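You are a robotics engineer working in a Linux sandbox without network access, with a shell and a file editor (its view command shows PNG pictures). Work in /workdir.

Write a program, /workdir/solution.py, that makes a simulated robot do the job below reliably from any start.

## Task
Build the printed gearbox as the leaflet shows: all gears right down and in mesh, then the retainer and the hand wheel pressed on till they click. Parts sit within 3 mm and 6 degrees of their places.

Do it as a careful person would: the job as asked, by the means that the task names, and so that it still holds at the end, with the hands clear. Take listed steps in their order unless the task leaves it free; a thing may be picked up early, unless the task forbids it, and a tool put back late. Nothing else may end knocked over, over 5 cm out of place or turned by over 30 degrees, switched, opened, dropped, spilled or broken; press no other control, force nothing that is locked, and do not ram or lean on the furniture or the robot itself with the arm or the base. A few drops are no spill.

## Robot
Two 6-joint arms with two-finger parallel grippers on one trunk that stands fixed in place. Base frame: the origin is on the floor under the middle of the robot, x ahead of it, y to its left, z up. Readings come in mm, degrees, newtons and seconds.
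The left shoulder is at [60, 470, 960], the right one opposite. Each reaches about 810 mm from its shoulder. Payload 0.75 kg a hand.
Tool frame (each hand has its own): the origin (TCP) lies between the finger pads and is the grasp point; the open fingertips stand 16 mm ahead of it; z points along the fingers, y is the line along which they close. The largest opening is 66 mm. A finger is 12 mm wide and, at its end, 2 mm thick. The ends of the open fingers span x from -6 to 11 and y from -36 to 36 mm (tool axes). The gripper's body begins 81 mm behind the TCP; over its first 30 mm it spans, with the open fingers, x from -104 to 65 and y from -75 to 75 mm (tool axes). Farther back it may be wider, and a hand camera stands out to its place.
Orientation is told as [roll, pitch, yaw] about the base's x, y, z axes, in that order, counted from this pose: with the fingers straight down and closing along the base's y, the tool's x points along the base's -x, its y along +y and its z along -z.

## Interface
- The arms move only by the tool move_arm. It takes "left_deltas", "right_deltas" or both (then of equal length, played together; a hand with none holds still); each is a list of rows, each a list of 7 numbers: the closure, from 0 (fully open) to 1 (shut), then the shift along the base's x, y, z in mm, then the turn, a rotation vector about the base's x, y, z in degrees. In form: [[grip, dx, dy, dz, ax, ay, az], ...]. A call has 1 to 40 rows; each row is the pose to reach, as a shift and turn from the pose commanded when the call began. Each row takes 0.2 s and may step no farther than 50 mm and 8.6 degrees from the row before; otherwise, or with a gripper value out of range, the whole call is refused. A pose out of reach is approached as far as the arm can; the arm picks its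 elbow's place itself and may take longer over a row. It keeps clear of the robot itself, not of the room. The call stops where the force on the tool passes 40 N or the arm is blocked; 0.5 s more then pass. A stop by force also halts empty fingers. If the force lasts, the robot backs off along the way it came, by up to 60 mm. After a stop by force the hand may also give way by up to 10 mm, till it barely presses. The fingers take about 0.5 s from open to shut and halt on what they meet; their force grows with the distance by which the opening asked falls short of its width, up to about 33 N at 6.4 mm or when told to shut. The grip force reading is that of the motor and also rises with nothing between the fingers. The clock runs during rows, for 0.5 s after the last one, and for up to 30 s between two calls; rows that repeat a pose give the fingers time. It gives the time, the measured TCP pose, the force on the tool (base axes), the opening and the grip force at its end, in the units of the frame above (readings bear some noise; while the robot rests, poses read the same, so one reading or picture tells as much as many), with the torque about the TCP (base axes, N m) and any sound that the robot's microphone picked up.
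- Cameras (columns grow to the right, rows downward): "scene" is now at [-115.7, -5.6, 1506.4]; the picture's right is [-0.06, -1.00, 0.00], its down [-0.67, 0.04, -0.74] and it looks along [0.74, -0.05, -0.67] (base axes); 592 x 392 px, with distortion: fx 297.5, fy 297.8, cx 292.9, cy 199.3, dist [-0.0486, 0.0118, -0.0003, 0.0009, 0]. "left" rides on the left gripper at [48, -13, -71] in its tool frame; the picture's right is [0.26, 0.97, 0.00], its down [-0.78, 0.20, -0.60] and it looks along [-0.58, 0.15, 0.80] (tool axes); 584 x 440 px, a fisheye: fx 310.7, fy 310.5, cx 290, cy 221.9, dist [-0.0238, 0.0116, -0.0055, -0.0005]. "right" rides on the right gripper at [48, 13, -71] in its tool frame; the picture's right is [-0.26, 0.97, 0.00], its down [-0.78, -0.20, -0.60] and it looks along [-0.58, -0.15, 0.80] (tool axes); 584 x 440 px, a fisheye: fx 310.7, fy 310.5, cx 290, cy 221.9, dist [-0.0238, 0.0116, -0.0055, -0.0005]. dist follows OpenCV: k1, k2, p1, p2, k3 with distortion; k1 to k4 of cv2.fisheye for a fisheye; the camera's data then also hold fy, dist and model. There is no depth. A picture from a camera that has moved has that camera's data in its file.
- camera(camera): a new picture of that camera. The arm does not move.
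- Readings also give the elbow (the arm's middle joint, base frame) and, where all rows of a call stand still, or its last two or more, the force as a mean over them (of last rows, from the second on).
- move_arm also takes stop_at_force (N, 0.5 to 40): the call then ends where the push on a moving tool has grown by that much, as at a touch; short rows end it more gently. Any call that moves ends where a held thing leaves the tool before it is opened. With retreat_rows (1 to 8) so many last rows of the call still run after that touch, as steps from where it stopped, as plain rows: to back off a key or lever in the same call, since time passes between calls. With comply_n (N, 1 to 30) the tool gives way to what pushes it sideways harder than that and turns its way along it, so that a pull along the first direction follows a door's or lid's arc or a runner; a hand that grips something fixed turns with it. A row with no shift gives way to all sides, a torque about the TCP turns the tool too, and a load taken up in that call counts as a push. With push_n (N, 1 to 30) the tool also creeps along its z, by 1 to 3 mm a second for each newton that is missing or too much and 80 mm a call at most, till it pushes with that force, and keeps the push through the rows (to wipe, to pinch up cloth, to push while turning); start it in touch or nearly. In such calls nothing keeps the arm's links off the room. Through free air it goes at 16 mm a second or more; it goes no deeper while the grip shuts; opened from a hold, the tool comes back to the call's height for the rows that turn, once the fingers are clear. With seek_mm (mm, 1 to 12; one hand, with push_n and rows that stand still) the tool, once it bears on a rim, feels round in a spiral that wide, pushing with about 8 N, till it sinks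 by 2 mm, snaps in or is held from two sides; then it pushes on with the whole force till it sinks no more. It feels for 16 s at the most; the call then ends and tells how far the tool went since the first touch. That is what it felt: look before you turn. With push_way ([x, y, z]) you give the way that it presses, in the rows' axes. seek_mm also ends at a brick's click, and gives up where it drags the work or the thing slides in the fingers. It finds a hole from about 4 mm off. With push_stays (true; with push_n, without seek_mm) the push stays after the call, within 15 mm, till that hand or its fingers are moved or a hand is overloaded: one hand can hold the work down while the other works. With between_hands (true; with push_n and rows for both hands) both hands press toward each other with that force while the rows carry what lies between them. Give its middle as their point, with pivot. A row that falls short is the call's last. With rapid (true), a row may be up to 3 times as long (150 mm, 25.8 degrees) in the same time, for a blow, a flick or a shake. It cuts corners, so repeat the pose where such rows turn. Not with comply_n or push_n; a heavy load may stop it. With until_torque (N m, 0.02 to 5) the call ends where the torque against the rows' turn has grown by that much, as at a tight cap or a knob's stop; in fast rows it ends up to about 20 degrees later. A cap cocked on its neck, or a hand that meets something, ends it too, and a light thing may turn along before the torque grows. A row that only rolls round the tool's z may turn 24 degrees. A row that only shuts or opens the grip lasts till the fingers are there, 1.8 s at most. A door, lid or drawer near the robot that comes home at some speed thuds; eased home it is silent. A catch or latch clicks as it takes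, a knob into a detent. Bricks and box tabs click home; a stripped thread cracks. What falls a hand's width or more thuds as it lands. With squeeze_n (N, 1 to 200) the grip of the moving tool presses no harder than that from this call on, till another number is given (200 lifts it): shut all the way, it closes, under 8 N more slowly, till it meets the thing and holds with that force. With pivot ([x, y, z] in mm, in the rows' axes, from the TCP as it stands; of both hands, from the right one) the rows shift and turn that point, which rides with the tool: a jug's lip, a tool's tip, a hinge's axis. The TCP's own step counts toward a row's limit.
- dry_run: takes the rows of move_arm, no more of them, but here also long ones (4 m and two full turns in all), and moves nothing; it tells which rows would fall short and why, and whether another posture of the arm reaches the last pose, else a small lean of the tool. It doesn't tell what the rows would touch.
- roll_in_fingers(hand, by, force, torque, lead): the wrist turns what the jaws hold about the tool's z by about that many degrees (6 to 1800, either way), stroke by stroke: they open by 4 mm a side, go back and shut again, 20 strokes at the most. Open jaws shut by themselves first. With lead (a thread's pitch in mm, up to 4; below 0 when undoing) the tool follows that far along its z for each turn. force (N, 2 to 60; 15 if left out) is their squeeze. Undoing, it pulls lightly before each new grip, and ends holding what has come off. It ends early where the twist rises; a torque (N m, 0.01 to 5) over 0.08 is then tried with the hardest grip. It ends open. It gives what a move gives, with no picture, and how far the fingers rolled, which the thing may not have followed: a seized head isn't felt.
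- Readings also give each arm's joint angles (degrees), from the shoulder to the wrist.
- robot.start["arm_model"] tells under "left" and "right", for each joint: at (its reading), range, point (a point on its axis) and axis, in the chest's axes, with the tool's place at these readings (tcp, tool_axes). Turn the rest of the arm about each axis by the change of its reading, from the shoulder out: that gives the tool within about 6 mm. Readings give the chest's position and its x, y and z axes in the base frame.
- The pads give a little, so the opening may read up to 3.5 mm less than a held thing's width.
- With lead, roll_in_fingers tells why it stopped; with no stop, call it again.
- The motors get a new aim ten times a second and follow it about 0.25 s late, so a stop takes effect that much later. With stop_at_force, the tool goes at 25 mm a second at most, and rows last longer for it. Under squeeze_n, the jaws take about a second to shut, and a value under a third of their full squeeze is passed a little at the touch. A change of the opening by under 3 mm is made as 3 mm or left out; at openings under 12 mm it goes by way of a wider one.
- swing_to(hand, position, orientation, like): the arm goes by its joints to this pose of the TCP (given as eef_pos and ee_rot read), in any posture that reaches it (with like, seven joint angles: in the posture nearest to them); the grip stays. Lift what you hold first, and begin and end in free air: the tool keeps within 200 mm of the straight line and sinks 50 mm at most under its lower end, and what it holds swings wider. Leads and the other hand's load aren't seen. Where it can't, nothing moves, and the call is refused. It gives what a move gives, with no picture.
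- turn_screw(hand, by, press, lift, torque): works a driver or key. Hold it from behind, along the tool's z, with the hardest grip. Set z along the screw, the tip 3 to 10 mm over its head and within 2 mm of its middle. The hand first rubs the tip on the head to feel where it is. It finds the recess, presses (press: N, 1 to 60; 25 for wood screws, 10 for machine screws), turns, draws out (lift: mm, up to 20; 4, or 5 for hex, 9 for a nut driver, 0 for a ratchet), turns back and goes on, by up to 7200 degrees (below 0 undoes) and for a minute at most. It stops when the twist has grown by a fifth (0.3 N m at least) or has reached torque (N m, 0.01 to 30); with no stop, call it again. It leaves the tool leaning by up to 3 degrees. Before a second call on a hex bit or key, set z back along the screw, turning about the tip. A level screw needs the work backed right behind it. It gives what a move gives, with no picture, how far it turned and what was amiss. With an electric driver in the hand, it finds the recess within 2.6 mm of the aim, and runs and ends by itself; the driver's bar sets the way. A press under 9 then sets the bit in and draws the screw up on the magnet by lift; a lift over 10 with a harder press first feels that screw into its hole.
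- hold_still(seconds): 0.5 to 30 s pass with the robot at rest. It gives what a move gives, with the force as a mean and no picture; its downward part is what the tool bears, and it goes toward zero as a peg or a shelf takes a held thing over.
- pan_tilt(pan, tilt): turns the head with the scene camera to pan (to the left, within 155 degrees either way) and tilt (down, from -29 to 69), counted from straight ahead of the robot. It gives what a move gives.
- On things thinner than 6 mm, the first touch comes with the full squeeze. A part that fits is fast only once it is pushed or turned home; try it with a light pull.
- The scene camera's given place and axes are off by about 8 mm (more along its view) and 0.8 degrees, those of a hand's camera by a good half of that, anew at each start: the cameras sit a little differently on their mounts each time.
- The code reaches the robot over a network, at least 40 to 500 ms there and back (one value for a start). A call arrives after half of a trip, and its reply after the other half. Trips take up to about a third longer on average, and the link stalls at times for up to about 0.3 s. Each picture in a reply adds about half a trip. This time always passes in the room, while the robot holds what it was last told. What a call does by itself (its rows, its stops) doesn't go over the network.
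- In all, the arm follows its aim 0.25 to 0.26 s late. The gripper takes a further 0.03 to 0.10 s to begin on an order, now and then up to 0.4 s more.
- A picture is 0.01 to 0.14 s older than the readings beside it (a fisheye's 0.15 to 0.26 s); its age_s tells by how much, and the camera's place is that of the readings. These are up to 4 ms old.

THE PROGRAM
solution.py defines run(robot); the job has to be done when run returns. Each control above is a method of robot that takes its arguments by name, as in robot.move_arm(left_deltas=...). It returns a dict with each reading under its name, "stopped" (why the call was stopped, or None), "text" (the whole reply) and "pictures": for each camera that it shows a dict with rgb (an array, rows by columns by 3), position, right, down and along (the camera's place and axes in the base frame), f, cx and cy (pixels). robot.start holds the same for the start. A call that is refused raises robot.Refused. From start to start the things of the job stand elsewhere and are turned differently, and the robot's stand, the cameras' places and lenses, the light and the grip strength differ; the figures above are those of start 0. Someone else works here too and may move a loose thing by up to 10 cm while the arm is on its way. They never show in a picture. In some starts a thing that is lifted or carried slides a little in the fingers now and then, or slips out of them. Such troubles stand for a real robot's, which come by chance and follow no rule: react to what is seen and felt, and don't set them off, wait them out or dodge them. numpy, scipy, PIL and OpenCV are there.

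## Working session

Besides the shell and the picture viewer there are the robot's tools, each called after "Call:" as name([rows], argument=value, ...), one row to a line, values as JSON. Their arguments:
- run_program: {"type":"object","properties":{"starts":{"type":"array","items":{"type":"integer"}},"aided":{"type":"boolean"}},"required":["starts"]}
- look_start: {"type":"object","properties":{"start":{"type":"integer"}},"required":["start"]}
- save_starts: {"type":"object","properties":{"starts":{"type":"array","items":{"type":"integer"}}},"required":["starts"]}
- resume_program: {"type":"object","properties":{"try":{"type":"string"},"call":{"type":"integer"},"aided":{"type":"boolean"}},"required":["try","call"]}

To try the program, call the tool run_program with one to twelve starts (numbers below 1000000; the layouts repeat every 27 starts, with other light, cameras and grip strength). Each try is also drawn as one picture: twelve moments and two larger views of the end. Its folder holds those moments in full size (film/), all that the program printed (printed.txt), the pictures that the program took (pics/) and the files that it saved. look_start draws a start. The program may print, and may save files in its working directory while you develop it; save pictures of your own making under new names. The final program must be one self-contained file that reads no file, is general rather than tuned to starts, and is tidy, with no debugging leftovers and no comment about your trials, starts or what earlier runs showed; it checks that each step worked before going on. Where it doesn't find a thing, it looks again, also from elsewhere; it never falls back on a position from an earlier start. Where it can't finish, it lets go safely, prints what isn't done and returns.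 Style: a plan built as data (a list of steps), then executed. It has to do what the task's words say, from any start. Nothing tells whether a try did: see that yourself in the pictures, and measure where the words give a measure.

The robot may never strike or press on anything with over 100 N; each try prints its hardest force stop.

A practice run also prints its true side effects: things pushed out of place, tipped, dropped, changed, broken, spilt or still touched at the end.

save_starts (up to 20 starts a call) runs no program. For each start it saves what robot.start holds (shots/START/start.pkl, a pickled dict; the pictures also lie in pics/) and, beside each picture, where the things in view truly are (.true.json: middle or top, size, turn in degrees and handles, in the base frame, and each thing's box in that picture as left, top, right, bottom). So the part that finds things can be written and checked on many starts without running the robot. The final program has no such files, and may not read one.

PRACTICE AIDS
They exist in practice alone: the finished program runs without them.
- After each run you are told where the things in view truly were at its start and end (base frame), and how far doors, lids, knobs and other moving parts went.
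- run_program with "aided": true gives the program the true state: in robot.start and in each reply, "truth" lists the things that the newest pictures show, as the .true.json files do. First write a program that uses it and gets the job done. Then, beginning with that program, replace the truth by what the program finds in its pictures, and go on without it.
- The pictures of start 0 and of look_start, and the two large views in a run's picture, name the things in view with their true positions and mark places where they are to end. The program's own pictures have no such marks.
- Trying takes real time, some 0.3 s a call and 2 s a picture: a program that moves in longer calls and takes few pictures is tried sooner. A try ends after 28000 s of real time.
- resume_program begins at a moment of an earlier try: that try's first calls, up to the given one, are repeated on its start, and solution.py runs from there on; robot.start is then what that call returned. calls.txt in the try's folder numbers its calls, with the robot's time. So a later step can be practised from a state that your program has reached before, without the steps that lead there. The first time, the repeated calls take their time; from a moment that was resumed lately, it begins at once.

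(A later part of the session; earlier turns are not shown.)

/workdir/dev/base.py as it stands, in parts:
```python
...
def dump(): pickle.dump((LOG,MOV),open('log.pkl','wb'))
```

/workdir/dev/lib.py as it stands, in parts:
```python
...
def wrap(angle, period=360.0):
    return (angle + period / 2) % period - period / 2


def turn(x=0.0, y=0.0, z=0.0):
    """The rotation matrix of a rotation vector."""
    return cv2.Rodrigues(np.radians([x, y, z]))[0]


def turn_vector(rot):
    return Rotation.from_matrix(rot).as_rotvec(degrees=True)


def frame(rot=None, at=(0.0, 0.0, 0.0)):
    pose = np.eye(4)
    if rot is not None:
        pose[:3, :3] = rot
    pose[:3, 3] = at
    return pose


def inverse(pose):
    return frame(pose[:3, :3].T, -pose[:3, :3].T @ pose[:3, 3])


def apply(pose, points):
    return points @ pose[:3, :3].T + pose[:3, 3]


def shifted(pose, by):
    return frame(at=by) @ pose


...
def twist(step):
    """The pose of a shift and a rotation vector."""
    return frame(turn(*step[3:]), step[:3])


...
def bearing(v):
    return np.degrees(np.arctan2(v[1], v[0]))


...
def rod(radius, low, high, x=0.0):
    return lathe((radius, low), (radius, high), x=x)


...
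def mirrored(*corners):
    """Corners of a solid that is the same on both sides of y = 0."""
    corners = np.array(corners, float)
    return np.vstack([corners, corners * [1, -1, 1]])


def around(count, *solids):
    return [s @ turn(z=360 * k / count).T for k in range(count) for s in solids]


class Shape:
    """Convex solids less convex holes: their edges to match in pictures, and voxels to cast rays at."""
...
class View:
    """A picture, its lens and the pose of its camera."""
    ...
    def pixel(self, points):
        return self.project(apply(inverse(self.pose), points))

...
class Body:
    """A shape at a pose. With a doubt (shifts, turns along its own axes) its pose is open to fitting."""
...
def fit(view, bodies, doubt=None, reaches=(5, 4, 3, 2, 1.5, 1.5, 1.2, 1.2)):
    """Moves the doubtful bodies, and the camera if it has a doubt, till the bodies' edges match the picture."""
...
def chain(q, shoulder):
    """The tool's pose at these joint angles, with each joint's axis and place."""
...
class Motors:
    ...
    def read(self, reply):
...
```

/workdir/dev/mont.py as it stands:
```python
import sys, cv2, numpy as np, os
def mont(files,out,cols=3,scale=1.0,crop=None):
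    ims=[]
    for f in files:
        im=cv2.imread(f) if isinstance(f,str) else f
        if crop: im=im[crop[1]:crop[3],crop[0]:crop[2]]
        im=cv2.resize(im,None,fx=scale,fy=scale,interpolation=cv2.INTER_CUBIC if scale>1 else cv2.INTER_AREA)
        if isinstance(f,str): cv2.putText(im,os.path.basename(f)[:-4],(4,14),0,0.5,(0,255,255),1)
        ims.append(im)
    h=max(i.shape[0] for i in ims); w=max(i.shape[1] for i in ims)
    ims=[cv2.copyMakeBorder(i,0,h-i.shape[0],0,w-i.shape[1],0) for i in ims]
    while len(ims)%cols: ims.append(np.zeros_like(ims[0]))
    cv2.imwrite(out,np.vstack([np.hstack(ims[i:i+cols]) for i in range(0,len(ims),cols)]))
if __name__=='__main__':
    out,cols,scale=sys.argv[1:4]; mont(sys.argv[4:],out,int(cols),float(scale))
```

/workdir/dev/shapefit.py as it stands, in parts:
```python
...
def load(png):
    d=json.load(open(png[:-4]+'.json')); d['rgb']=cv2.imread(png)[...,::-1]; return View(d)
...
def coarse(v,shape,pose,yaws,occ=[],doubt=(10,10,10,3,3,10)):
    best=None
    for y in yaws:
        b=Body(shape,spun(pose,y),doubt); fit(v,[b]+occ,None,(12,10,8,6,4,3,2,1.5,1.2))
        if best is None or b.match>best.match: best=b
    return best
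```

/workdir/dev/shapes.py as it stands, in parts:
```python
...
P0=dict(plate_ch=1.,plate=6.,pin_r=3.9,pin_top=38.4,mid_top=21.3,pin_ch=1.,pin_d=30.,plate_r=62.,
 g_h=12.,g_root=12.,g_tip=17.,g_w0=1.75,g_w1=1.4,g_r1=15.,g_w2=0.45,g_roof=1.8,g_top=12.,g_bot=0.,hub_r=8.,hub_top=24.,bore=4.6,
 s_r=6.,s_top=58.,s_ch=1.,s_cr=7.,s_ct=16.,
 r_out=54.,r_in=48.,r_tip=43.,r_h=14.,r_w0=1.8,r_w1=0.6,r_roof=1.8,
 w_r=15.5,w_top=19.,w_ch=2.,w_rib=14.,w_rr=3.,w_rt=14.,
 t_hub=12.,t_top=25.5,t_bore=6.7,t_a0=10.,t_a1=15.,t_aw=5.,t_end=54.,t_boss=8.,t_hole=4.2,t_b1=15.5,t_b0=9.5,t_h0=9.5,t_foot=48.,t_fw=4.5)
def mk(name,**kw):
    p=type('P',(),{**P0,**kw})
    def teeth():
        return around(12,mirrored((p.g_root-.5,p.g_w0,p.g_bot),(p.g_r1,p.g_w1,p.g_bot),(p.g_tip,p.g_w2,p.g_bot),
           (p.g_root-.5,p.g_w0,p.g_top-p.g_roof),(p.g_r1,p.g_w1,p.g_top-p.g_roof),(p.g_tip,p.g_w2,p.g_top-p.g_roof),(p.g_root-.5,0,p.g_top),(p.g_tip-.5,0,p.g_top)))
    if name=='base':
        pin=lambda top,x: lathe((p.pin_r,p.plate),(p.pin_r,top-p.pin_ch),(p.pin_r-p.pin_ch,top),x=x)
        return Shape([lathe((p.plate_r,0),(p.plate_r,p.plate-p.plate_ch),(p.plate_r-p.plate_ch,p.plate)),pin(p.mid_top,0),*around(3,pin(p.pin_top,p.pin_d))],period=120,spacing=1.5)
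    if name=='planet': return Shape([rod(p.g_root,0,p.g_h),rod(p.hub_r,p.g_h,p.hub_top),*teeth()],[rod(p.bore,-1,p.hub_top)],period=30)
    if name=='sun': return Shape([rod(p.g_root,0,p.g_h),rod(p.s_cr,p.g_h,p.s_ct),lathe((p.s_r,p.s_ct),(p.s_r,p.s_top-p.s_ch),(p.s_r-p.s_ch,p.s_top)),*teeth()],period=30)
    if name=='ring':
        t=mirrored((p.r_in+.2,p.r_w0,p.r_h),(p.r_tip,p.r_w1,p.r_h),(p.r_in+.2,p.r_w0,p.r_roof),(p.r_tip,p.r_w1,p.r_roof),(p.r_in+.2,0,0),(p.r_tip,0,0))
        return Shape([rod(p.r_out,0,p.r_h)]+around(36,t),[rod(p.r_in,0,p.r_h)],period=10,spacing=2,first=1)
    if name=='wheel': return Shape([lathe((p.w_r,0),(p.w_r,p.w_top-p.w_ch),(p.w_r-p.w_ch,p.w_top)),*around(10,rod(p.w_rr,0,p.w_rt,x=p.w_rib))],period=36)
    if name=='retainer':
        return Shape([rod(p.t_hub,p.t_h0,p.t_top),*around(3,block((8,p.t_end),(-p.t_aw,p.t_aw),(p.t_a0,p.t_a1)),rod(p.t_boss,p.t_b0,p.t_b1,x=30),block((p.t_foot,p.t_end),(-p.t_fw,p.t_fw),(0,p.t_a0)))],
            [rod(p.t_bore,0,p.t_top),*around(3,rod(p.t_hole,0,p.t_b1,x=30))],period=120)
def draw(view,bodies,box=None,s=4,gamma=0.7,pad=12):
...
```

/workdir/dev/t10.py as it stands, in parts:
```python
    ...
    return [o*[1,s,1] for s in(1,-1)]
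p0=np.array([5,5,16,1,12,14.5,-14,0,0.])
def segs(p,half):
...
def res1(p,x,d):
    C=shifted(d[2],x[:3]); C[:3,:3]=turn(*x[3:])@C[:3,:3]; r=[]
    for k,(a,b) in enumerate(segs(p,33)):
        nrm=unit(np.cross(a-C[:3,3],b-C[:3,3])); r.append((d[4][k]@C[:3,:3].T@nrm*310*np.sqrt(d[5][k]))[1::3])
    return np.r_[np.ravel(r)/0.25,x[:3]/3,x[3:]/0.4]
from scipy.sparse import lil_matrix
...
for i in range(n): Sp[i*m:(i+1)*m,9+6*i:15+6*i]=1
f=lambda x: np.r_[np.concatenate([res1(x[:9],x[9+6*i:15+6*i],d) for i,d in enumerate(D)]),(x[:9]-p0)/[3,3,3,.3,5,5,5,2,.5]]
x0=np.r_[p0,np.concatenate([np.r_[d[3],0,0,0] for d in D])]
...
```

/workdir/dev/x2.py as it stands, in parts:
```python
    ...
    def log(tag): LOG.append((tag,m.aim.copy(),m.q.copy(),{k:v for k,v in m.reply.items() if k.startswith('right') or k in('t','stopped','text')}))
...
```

View /workdir/v/a.png

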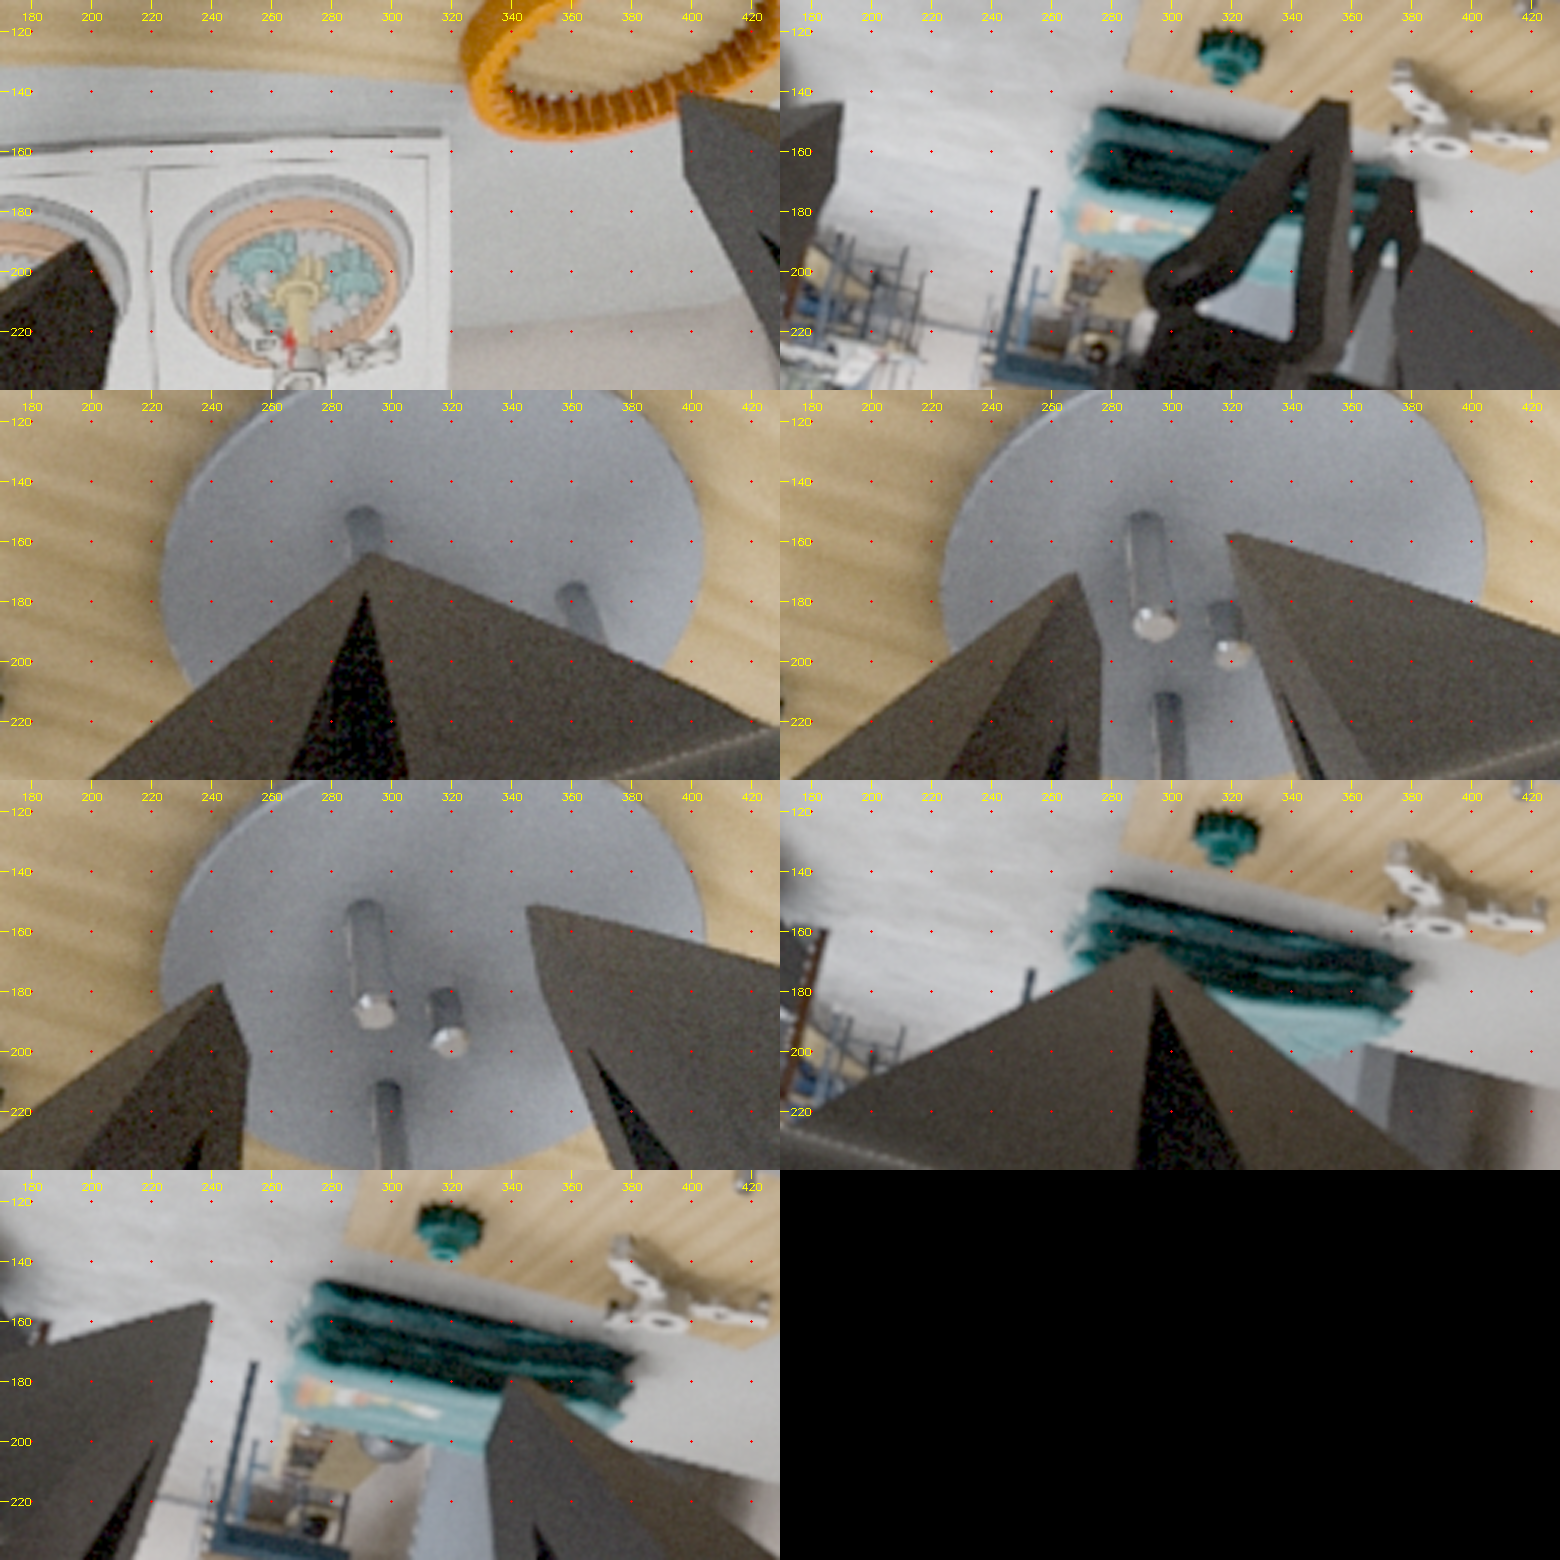

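```bash
cd /workdir; sed -i 's/\[3,3,3,.3,5,5,5,2,.5\]/[3,3,.05,.3,5,5,5,2,.005]/; s/p0=np.array(\[5,5,16,1,12,14.5,-14,0,0.\])/p0=np.array([8.3,1.6,16.3,1.5,15.5,16,-13.5,3,0.1])/; s/x\[:3\]\/3,/x[:3]\/3.6,/' dev/t10.py; python dev/t10.py; cat > dev/t12.py <<'E'
from shapefit import *
out=pickle.load(open('dev/cams.pkl','rb'))
for run,by in (('007_start3',-10),('007_start20',-60)):
  for side in ('right','left'):
    D=[v for k,v in out.items() if k[0]==run and v[4]==side and (v[6]=='base' or k[1]%6==0)]
    sh=D[0][5]; B=np.array([555,by,750.]); sg=1 if side=='right' else -1
    M0=frame(turn(*{'left':(-31.17,-23.98,72.44),'right':(-25.69,-33.37,100.81)}[side]),[48,13*sg,-70.5])
    def res(x,show=False):
        r=[]
        for d in D:
            C=chain(d[3]+x[:6],sh)[0]@shifted(M0,x[6:9])@twist(np.r_[0,0,0,x[9:12]])
            T=d[2].copy(); T[:3,3]=B+x[13:16]+(T[:3,3]-B)*(1+x[12]/100); T=shifted(frame(turn(z=x[16]))@shifted(T,-B),B)
            E=C@inverse(T); r.append(np.r_[apply(E,B)-B,turn_vector(E[:3,:3])*3])
        r=np.array(r)
        if show: return r
        return np.r_[r.ravel()/0.6,x/np.r_[[.4,.7,.7,2,2,2],[4]*3,[.5]*3,10,.5,.5,.5,.3]]
    s=least_squares(res,np.zeros(17)); r=res(s.x,True); sd=np.sqrt(np.diag(np.linalg.inv(s.jac.T@s.jac)))
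    print(run[-2:],side,'rms',r.std(0),'off',s.x[:6],'mount',s.x[6:12],'sd',sd[6:9],'scale%% %.2f +- %.2f'%(s.x[12],sd[12]))
E
python dev/t12.py
```

```text
78
w0,w1,z,t0,xa,ta,xb,yb,dy [  8.59   1.3   16.31   2.03  16.09  17.12 -13.94   3.4    0.1 ]
rms px 0.16929964695943603
left [ 0.45  1.23 -1.11 -0.01 -0.03 -0.05] [3.51 2.44 3.98 0.28 0.24 0.31] [10.37  7.93  8.23  1.1   0.59  0.67]
right [-0.45  0.64 -0.27 -0.12 -0.04 -0.03] [3.63 3.05 4.31 0.25 0.27 0.35] [ 7.95  6.55 12.99  0.66  0.82  0.74]
[(3, 'left', array([-0.86,  2.64,  0.87, -0.36, -0.56, -0.46])), (3, 'right', array([-1.74,  1.33, -2.85,  0.03, -0.08,  0.46])), (20, 'left', array([-3.13,  2.61, -1.31, -0.28,  0.02,  0.13])), (20, 'right', array([ 2.1 , -3.23, -4.69,  0.01,  0.24,  0.62]))] 0.5471592
t3 right rms [0.47 0.8  0.55 0.56 0.67 0.37] off [-0.12  0.08  0.16  1.18 -1.71 -2.69] mount [-0.6   0.95 -3.4   0.04  0.11 -0.14] sd [0.55 0.69 0.97] scale% 0.22 +- 0.33
t3 left rms [0.31 0.51 1.09 0.42 0.51 0.37] off [-0.    0.45 -0.04  0.28 -0.22 -0.06] mount [-2.04  2.86  1.69 -0.65  0.26  0.15] sd [0.59 0.67 0.86] scale% -0.24 +- 0.32
20 right rms [0.47 0.37 0.55 0.3  0.39 0.4 ] off [-0.35  0.38 -0.44  0.31  1.46  3.29] mount [ 1.21 -3.63 -3.13  0.34 -0.29  0.1 ] sd [0.5  0.64 0.89] scale% 0.35 +- 0.33
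20 left rms [0.39 0.59 0.63 0.42 0.67 0.3 ] off [-0.52  0.05  0.23  0.12 -1.98  0.66] mount [-1.64  2.55 -2.38 -0.13  0.32  0.26] sd [0.62 0.79 0.84] scale% 0.21 +- 0.26
```

```bash
cd /workdir; cat > dev/t13.py <<'E'
from shapefit import *
out=pickle.load(open('dev/cams.pkl','rb'))
NAME={'sun gear':'sun','planet gear':'planet','ring gear':'ring','three-armed retainer':'retainer','hand wheel':'wheel','gearbox base':'base'}
def finger(sg,opening):
    s=Shape([np.array([(8.6,0,16.3),(-1.3,0,16.3),(8.6,2,16.3),(-1.3,2,16.3),(19,4.8,-35),(-19,4.8,-35),(19,23,-35),(-19,23,-35)])*[1,sg,1]]); return s
F=[finger(1,0),finger(-1,0)]
items={}; ims=[]
for run,by in (('007_start3',-10),('007_start20',-60)):
  L=pickle.load(open(f'runs/{run}/log.pkl','rb'))
  for side in ('right','left'):
    D=[v for k,v in out.items() if k[0]==run and v[4]==side and (v[6]=='base' or k[1]%6==0)]
    sh=D[0][5]; B=np.array([555,by,750.]); sg=1 if side=='right' else -1
    M0=frame(turn(*{'left':(-31.17,-23.98,72.44),'right':(-25.69,-33.37,100.81)}[side]),[48,13*sg,-70.5])
    mt=lambda x: shifted(M0,x[6:9])@twist(np.r_[0,0,0,x[9:12]])
    cam=lambda q,x: chain(q+x[:6],sh)[0]@mt(x)
    def res(x):
        r=[]
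        for d in D:
            E=cam(d[3],x)@inverse(d[2]); r.append(np.r_[apply(E,B)-B,turn_vector(E[:3,:3])*3])
        return np.r_[np.ravel(r)/0.6,x/np.r_[[.4,.7,.7,2,2,2],[4]*3,[.5]*3]]
    x=least_squares(res,np.zeros(12)).x
    for i,(tag,sd,pic,q,aim,rep,_) in enumerate(L):
        if sd!=side or tag not in('planet','sun','wheel','ring','retainer'): continue
        v=View(pic,cam(q,x)); T=chain(q+x[:6],sh)[0]
        occ=[Body(f,T@frame(None,[0,33*s,0]),used=False) for f,s in zip(F,(1,-1))]
        tr=[t for t in rep['truth'] if NAME.get(t['name'])==tag]; t=min(tr,key=lambda t:np.linalg.norm(np.array(t['centre'])-T[:3,3]))
        s=mk(tag); best=None
        for dx,dy in ((0,0),(4,0),(-4,0),(0,4),(0,-4)) if tag!='retainer' else ((0,0),(-10,0),(10,0),(0,10),(0,-10)):
            b=coarse(v,s,frame(None,[t['centre'][0]+dx,t['centre'][1]+dy,750]),np.arange(0,s.period,s.period/(8 if tag=='retainer' else 4)),occ,(5,5,.7,.2,.2,10))
            if best is None or b.match>best.match: best=b
        b=best; print(run[-2:],i,tag,'m%.2f'%b.match,b.seen,b.pose[:3,3],t['centre'],'yaw %.1f'%wrap(bearing(b.pose[:3,0])-t['yaw'],s.period))
        P=b.pose.copy(); items.setdefault(tag,[]).append([v,P,occ]); ims.append(draw(v,[b]+occ,None,300))
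pickle.dump(items,open('dev/items2.pkl','wb')); mont(ims,'v/a.png',6)
E
time python dev/t13.py
```

```text
t3 26 planet m0.61 519 [ 472.22 -203.88  750.29] [472.0, -205.0, 762.0] yaw 0.2
t3 27 planet m0.54 522 [ 471.81 -205.1   750.43] [472.0, -205.0, 762.0] yaw -0.0
t3 28 planet m0.56 588 [ 471.27 -204.51  750.14] [472.0, -205.0, 762.0] yaw -0.2
t3 29 planet m0.51 507 [ 472.75 -205.98  749.12] [472.0, -205.0, 762.0] yaw 0.5
t3 57 sun m0.56 478 [436.36 181.95 749.84] [437.0, 183.0, 779.0] yaw -0.4
t3 58 sun m0.57 570 [436.77 181.93 749.31] [437.0, 183.0, 779.0] yaw 0.1
t3 59 sun m0.58 725 [437.44 183.15 748.92] [437.0, 183.0, 779.0] yaw -0.2
t3 60 sun m0.55 692 [435.51 181.88 750.36] [437.0, 183.0, 779.0] yaw -0.8
t3 61 wheel m0.42 370 [501.9  115.31 749.98] [503.0, 115.0, 759.0] yaw -2.9
t3 62 wheel m0.43 372 [500.94 115.43 749.77] [503.0, 115.0, 759.0] yaw -4.1
t3 63 wheel m0.38 449 [502.38 114.42 748.65] [503.0, 115.0, 759.0] yaw -16.7
t3 64 wheel m0.44 400 [499.98 113.57 747.8 ] [503.0, 115.0, 759.0] yaw 11.2
20 26 planet m0.56 613 [ 537.2  -199.54  749.27] [540.0, -197.0, 762.0] yaw -0.5
20 27 planet m0.54 135 [ 473.73 -177.76  749.84] [475.0, -175.0, 762.0] yaw 0.7
20 28 planet m0.51 550 [ 474.52 -177.5   749.29] [475.0, -175.0, 762.0] yaw 0.2
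20 29 planet m0.53 524 [ 473.01 -177.52  749.28] [475.0, -175.0, 762.0] yaw 0.4
20 30 retainer m0.16 768 [ 591.36 -258.14  749.75] [600.0, -257.0, 763.0] yaw -19.8
20 31 retainer m0.20 800 [ 596.17 -264.29  749.92] [600.0, -257.0, 763.0] yaw -25.7
20 32 retainer m0.38 870 [ 586.02 -260.9   749.11] [600.0, -257.0, 763.0] yaw -29.7
20 33 retainer m0.30 761 [ 586.43 -262.07  749.08] [600.0, -257.0, 763.0] yaw -28.4
20 61 sun m0.56 465 [457.33 131.31 750.21] [455.0, 131.0, 779.0] yaw 2.0
20 62 sun m0.60 633 [455.24 130.66 749.92] [455.0, 131.0, 779.0] yaw 0.7
20 63 sun m0.62 709 [456.21 132.   749.08] [455.0, 131.0, 779.0] yaw 0.3
20 64 sun m0.58 681 [453.82 132.18 749.94] [455.0, 131.0, 779.0] yaw -0.1
20 65 wheel m0.43 416 [480.04  57.27 748.67] [478.0, 58.0, 759.0] yaw -3.4
20 66 wheel m0.45 434 [478.12  58.16 748.63] [478.0, 58.0, 759.0] yaw -1.9
20 67 wheel m0.45 426 [476.24  59.12 748.37] [478.0, 58.0, 759.0] yaw 14.7
20 68 wheel m0.46 383 [480.25  59.12 747.66] [478.0, 58.0, 759.0] yaw -15.1
real	0m25.244s
user	0m28.498s
sys	0m0.564s
```

View /workdir/v/a.png

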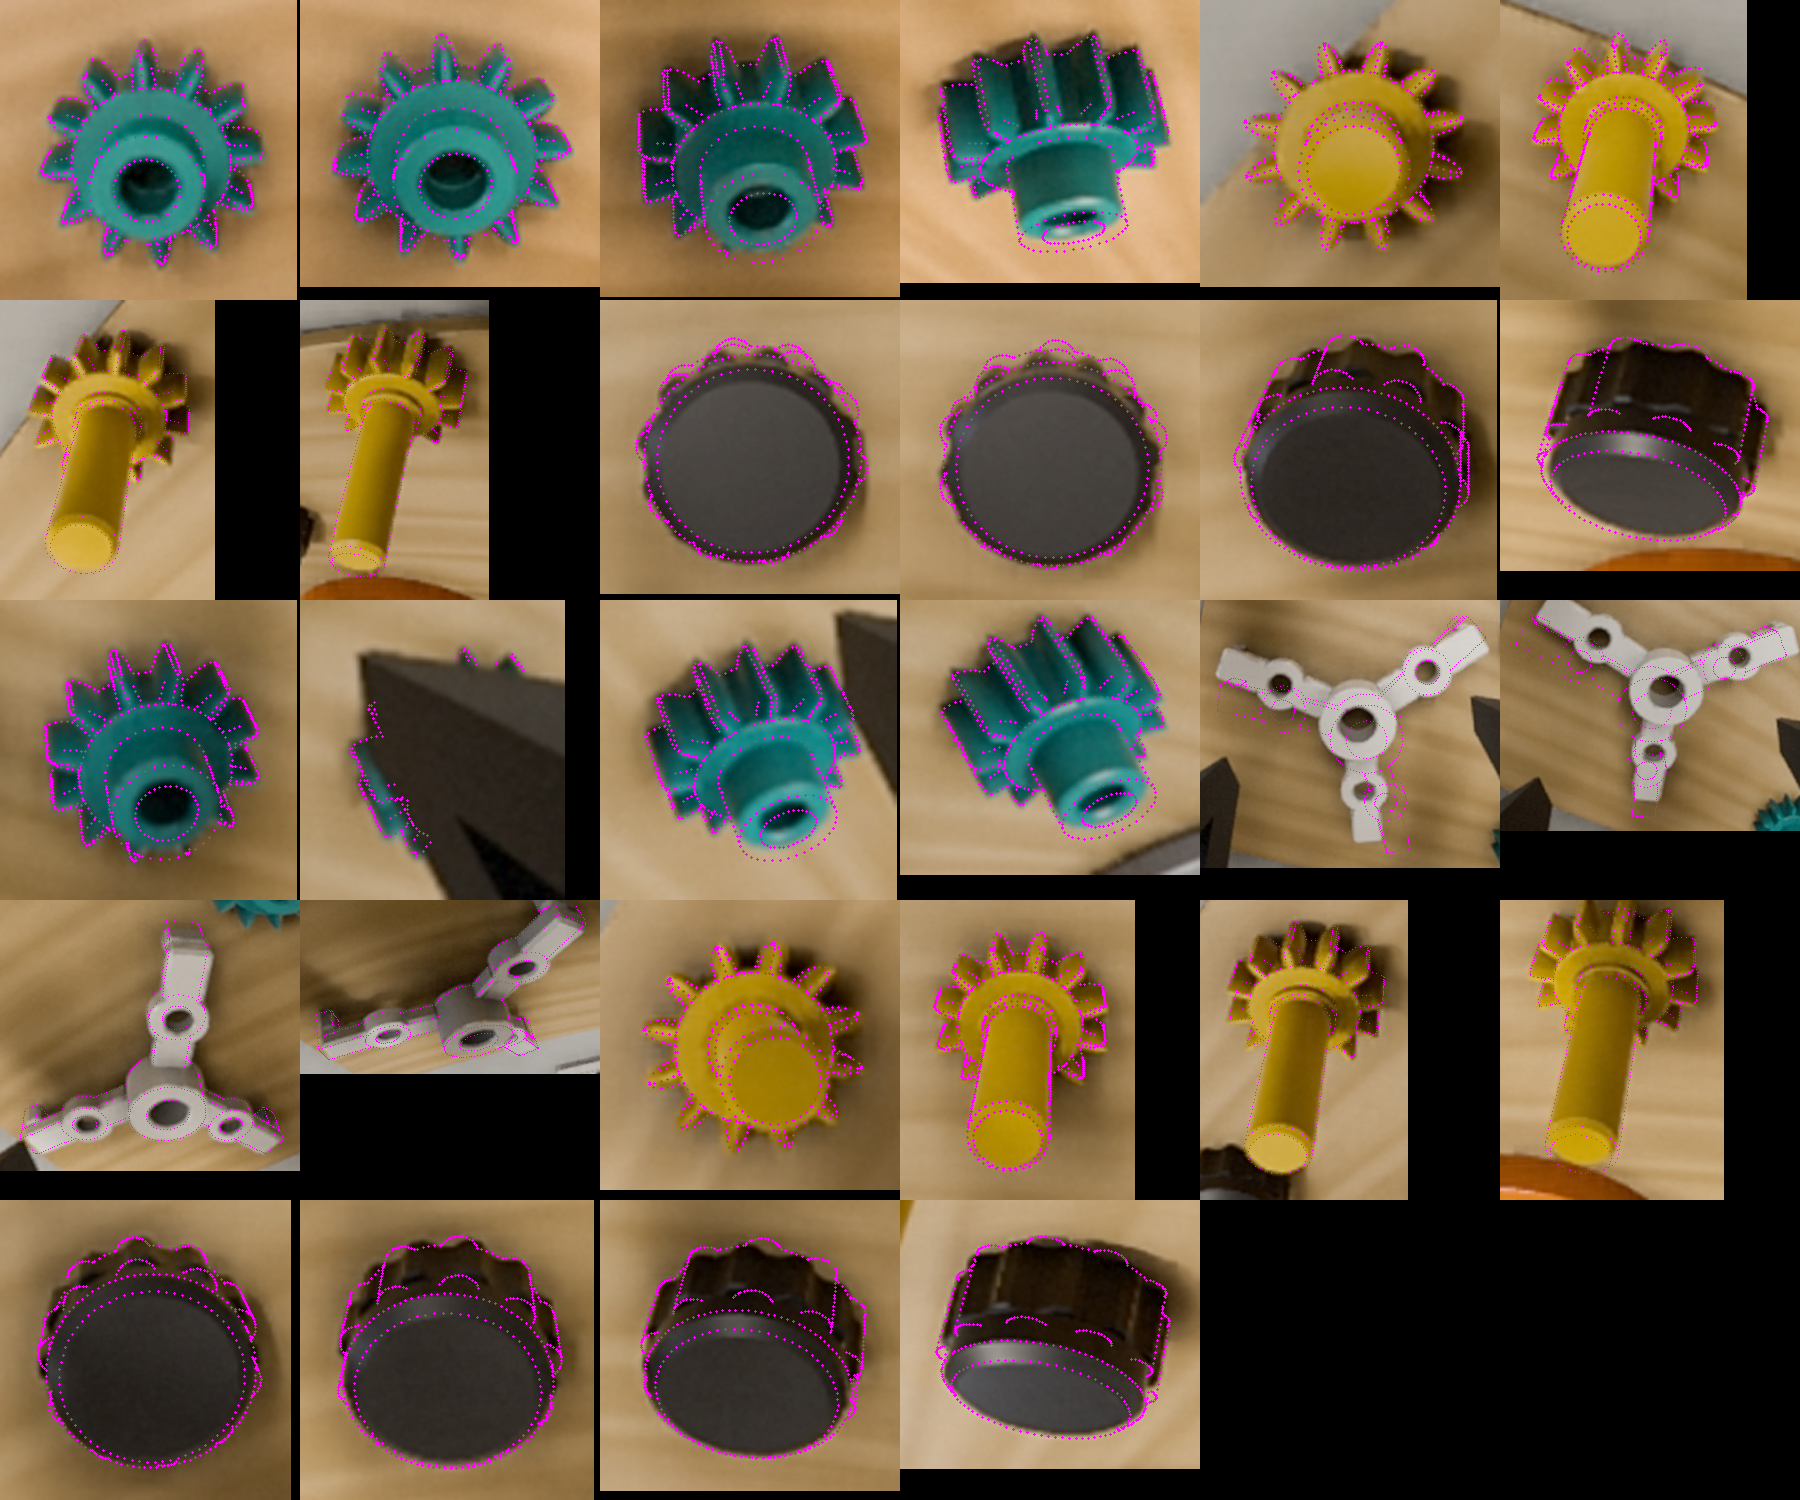

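```bash
cd /workdir; cat > dev/t14.py <<'E'
from shapefit import *
items=pickle.load(open('dev/items2.pkl','rb')); ims=[]
def crop(v,P,r,z,size,g):
    c=v.pixel(P[:3,3]+[0,0,z]); h=int(r*310/np.linalg.norm(v.pose[:3,3]-P[:3,3]-[0,0,z])); x,y=c.astype(int)
    im=v.rgb[max(y-h,0):y+h,max(x-h,0):x+h,::-1]/255
    return cv2.resize((np.clip(im*g,0,1)**0.6*255).astype(np.uint8),None,fx=size/2/h,fy=size/2/h,interpolation=cv2.INTER_CUBIC)
for i in (1,2,3,7): ims.append(crop(*items['wheel'][i][:2],22,10,450,2.5))
mont(ims,'v/a.png',4); a=cv2.imread('v/a.png'); ims=[]
for i in (2,3): ims.append(crop(*items['retainer'][i][:2],60,10,900,1)[150:750])
mont(ims,'v/a.png',2); b=cv2.imread('v/a.png'); cv2.imwrite('v/a.png',np.vstack([a[:,:1800],b[:,:1800]]))
E
python dev/t14.py
```

```text
(no output)
```

View /workdir/v/a.png

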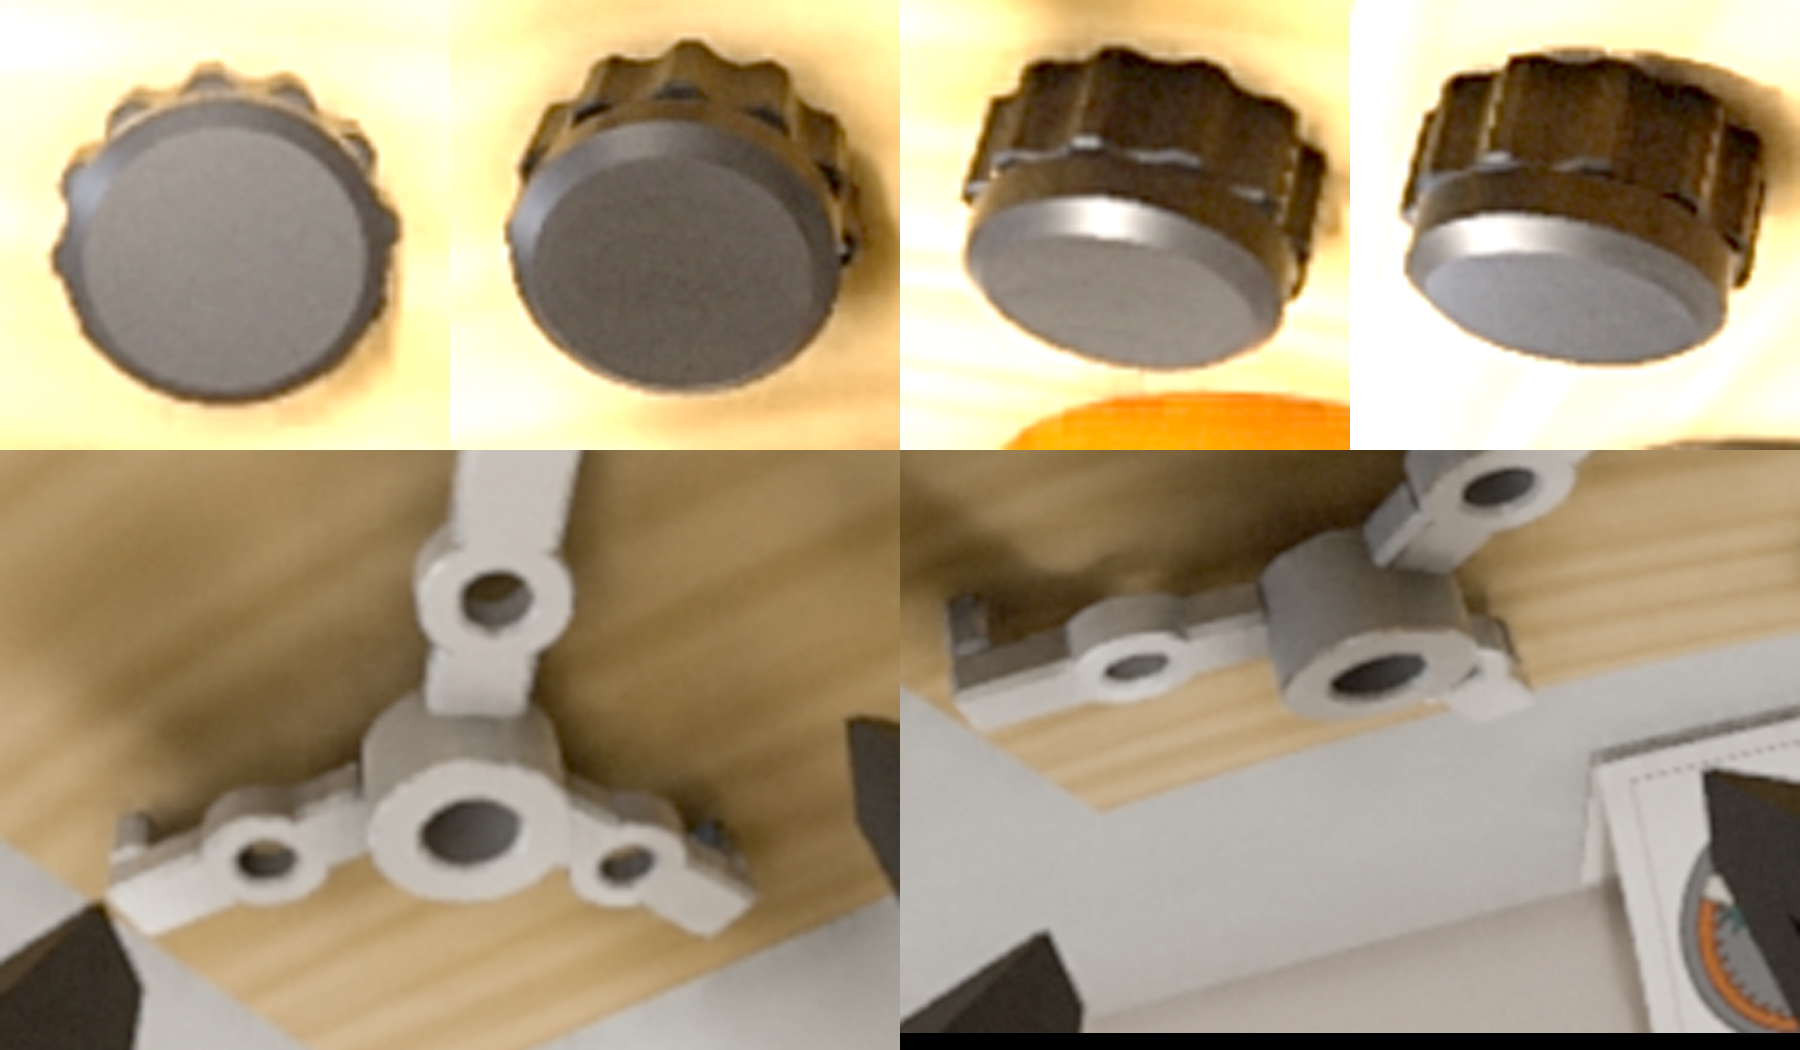

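```bash
cd /workdir; python - <<'E'
s=open('dev/shapes.py').read()
s=s.replace("*around(10,rod(p.w_rr,0,p.w_rt,x=p.w_rib))],period=36)","*around(12,mirrored(*[(x,y,z) for x,y in ((p.w_r-.6,p.w_w0),(p.w_rib,p.w_w1)) for z in (0,p.w_rt)]))],period=30)")
s=s.replace("w_r=15.5,w_top=19.,w_ch=2.,w_rib=14.,w_rr=3.,w_rt=14.,","w_r=15.2,w_top=18.5,w_ch=2.,w_rib=17.,w_w0=3.6,w_w1=.8,w_rt=12.,")
s=s.replace("hub_top=24.","hub_top=22.6").replace("s_top=58.","s_top=56.6")
open('dev/shapes.py','w').write(s)
E
cat > dev/t15.py <<'E'
from shapefit import *
items=pickle.load(open('dev/items2.pkl','rb')); name=sys.argv[1]; its=items[name]
if name=='planet': its.pop(5)
if name=='retainer':
    for k in(0,1): its[k][1]=its[2][1].copy()
s=mk(name)
for it in its:
    it[1]=frame(turn(z=bearing(it[1][:3,0])),[*it[1][:2,3],750])
    it[1]=coarse(it[0],s,it[1],np.arange(0,30,5) if name=='wheel' else [0],it[2],(5,5,.7,.2,.2,10)).pose
def score(P,keep=False):
    s=mk(name,**P); tot=0; zs=[]
    for it in its:
        b=Body(s,it[1],(2,2,2,.15,.15,3)); fit(it[0],[b]+it[2],None,(2,1.5,1.2,1.2)); tot+=b.match*b.seen**0.15; zs.append(b.pose[2,3]-750)
        if keep: it[1]=frame(turn(z=bearing(b.pose[:3,0])),b.pose[:3,3])
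    return (tot/len(its),np.array(zs)) if keep else tot/len(its)
keys={'planet':'hub_top hub_r bore g_h g_root g_top g_roof g_w0 g_w1 g_w2 g_r1','sun':'s_top s_r s_ch s_cr s_ct g_h g_root g_top g_roof g_w0 g_w1 g_w2','wheel':'w_top w_r w_ch w_rt w_w0 w_w1','retainer':'t_top t_hub t_bore t_a0 t_a1 t_aw t_end t_boss t_hole t_b1 t_b0 t_h0 t_foot t_fw'}[name].split()
P={}; step=.5
for sw in range(3):
    for k in keys:
        v=P.get(k,P0[k]); st=step*(.4 if k in('g_w0','g_w1','g_w2') else 1); xs=v+st*np.array([-2,-1,0,1,2.]); ys=[]
        for x in xs:
            try: ys.append(score({**P,k:x}))
            except Exception as e: ys.append(0)
        ys=np.array(ys); i=ys.argmax(); x=xs[i]
        if 0<i<4: x+=st*0.5*(ys[i-1]-ys[i+1])/min(ys[i-1]-2*ys[i]+ys[i+1],-1e-9)
        P[k]=round(float(x),2); sc,zs=score(P,True)
    step*=.6
print(name,P,round(sc,3),zs,zs.mean().round(2))
s=mk(name,**P); mont([draw(it[0],[Body(s,it[1])]+it[2],None,440) for it in its[-4:]],f'v/{name}.png',4)
E
export OMP_NUM_THREADS=1 OPENBLAS_NUM_THREADS=1; (python dev/t15.py planet; python dev/t15.py retainer) & (python dev/t15.py sun; python dev/t15.py wheel); wait; python dev/mont.py v/a.png 1 1 v/planet.png v/sun.png v/wheel.png v/retainer.png
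```

```text
planet {'hub_top': 21.97, 'hub_r': 7.82, 'bore': 4.14, 'g_h': 12.35, 'g_root': 12.13, 'g_top': 12.6, 'g_roof': 2.57, 'g_w0': 1.94, 'g_w1': 1.66, 'g_w2': 0.51, 'g_r1': 15.26} 1.684 [ 0.59  0.3  -0.34 -1.31 -3.42 -3.02 -1.57] -1.25
sun {'s_top': 56.65, 's_r': 5.87, 's_ch': 0.96, 's_cr': 5.92, 's_ct': 15.77, 'g_h': 11.99, 'g_root': 11.97, 'g_top': 11.93, 'g_roof': 2.4, 'g_w0': 1.92, 'g_w1': 1.53, 'g_w2': 0.77} 1.66 [-1.69 -0.52 -1.32  0.14  3.56  1.38  0.26 -0.9 ] 0.11
wheel {'w_top': 19.01, 'w_r': 15.35, 'w_ch': 2.46, 'w_rt': 11.31, 'w_w0': 2.95, 'w_w1': 1.07} 1.628 [-2.35 -4.53 -3.03 -4.01 -1.46 -1.83 -3.57 -2.85] -2.95
retainer {'t_top': 24.81, 't_hub': 13.04, 't_bore': 6.35, 't_a0': 10.28, 't_a1': 15.44, 't_aw': 6.05, 't_end': 53.86, 't_boss': 9.12, 't_hole': 4.21, 't_b1': 15.48, 't_b0': 9.78, 't_h0': 9.43, 't_foot': 48.5, 't_fw': 4.78} 1.92 [-4.64 -4.51 -4.27 -3.15] -4.14
```

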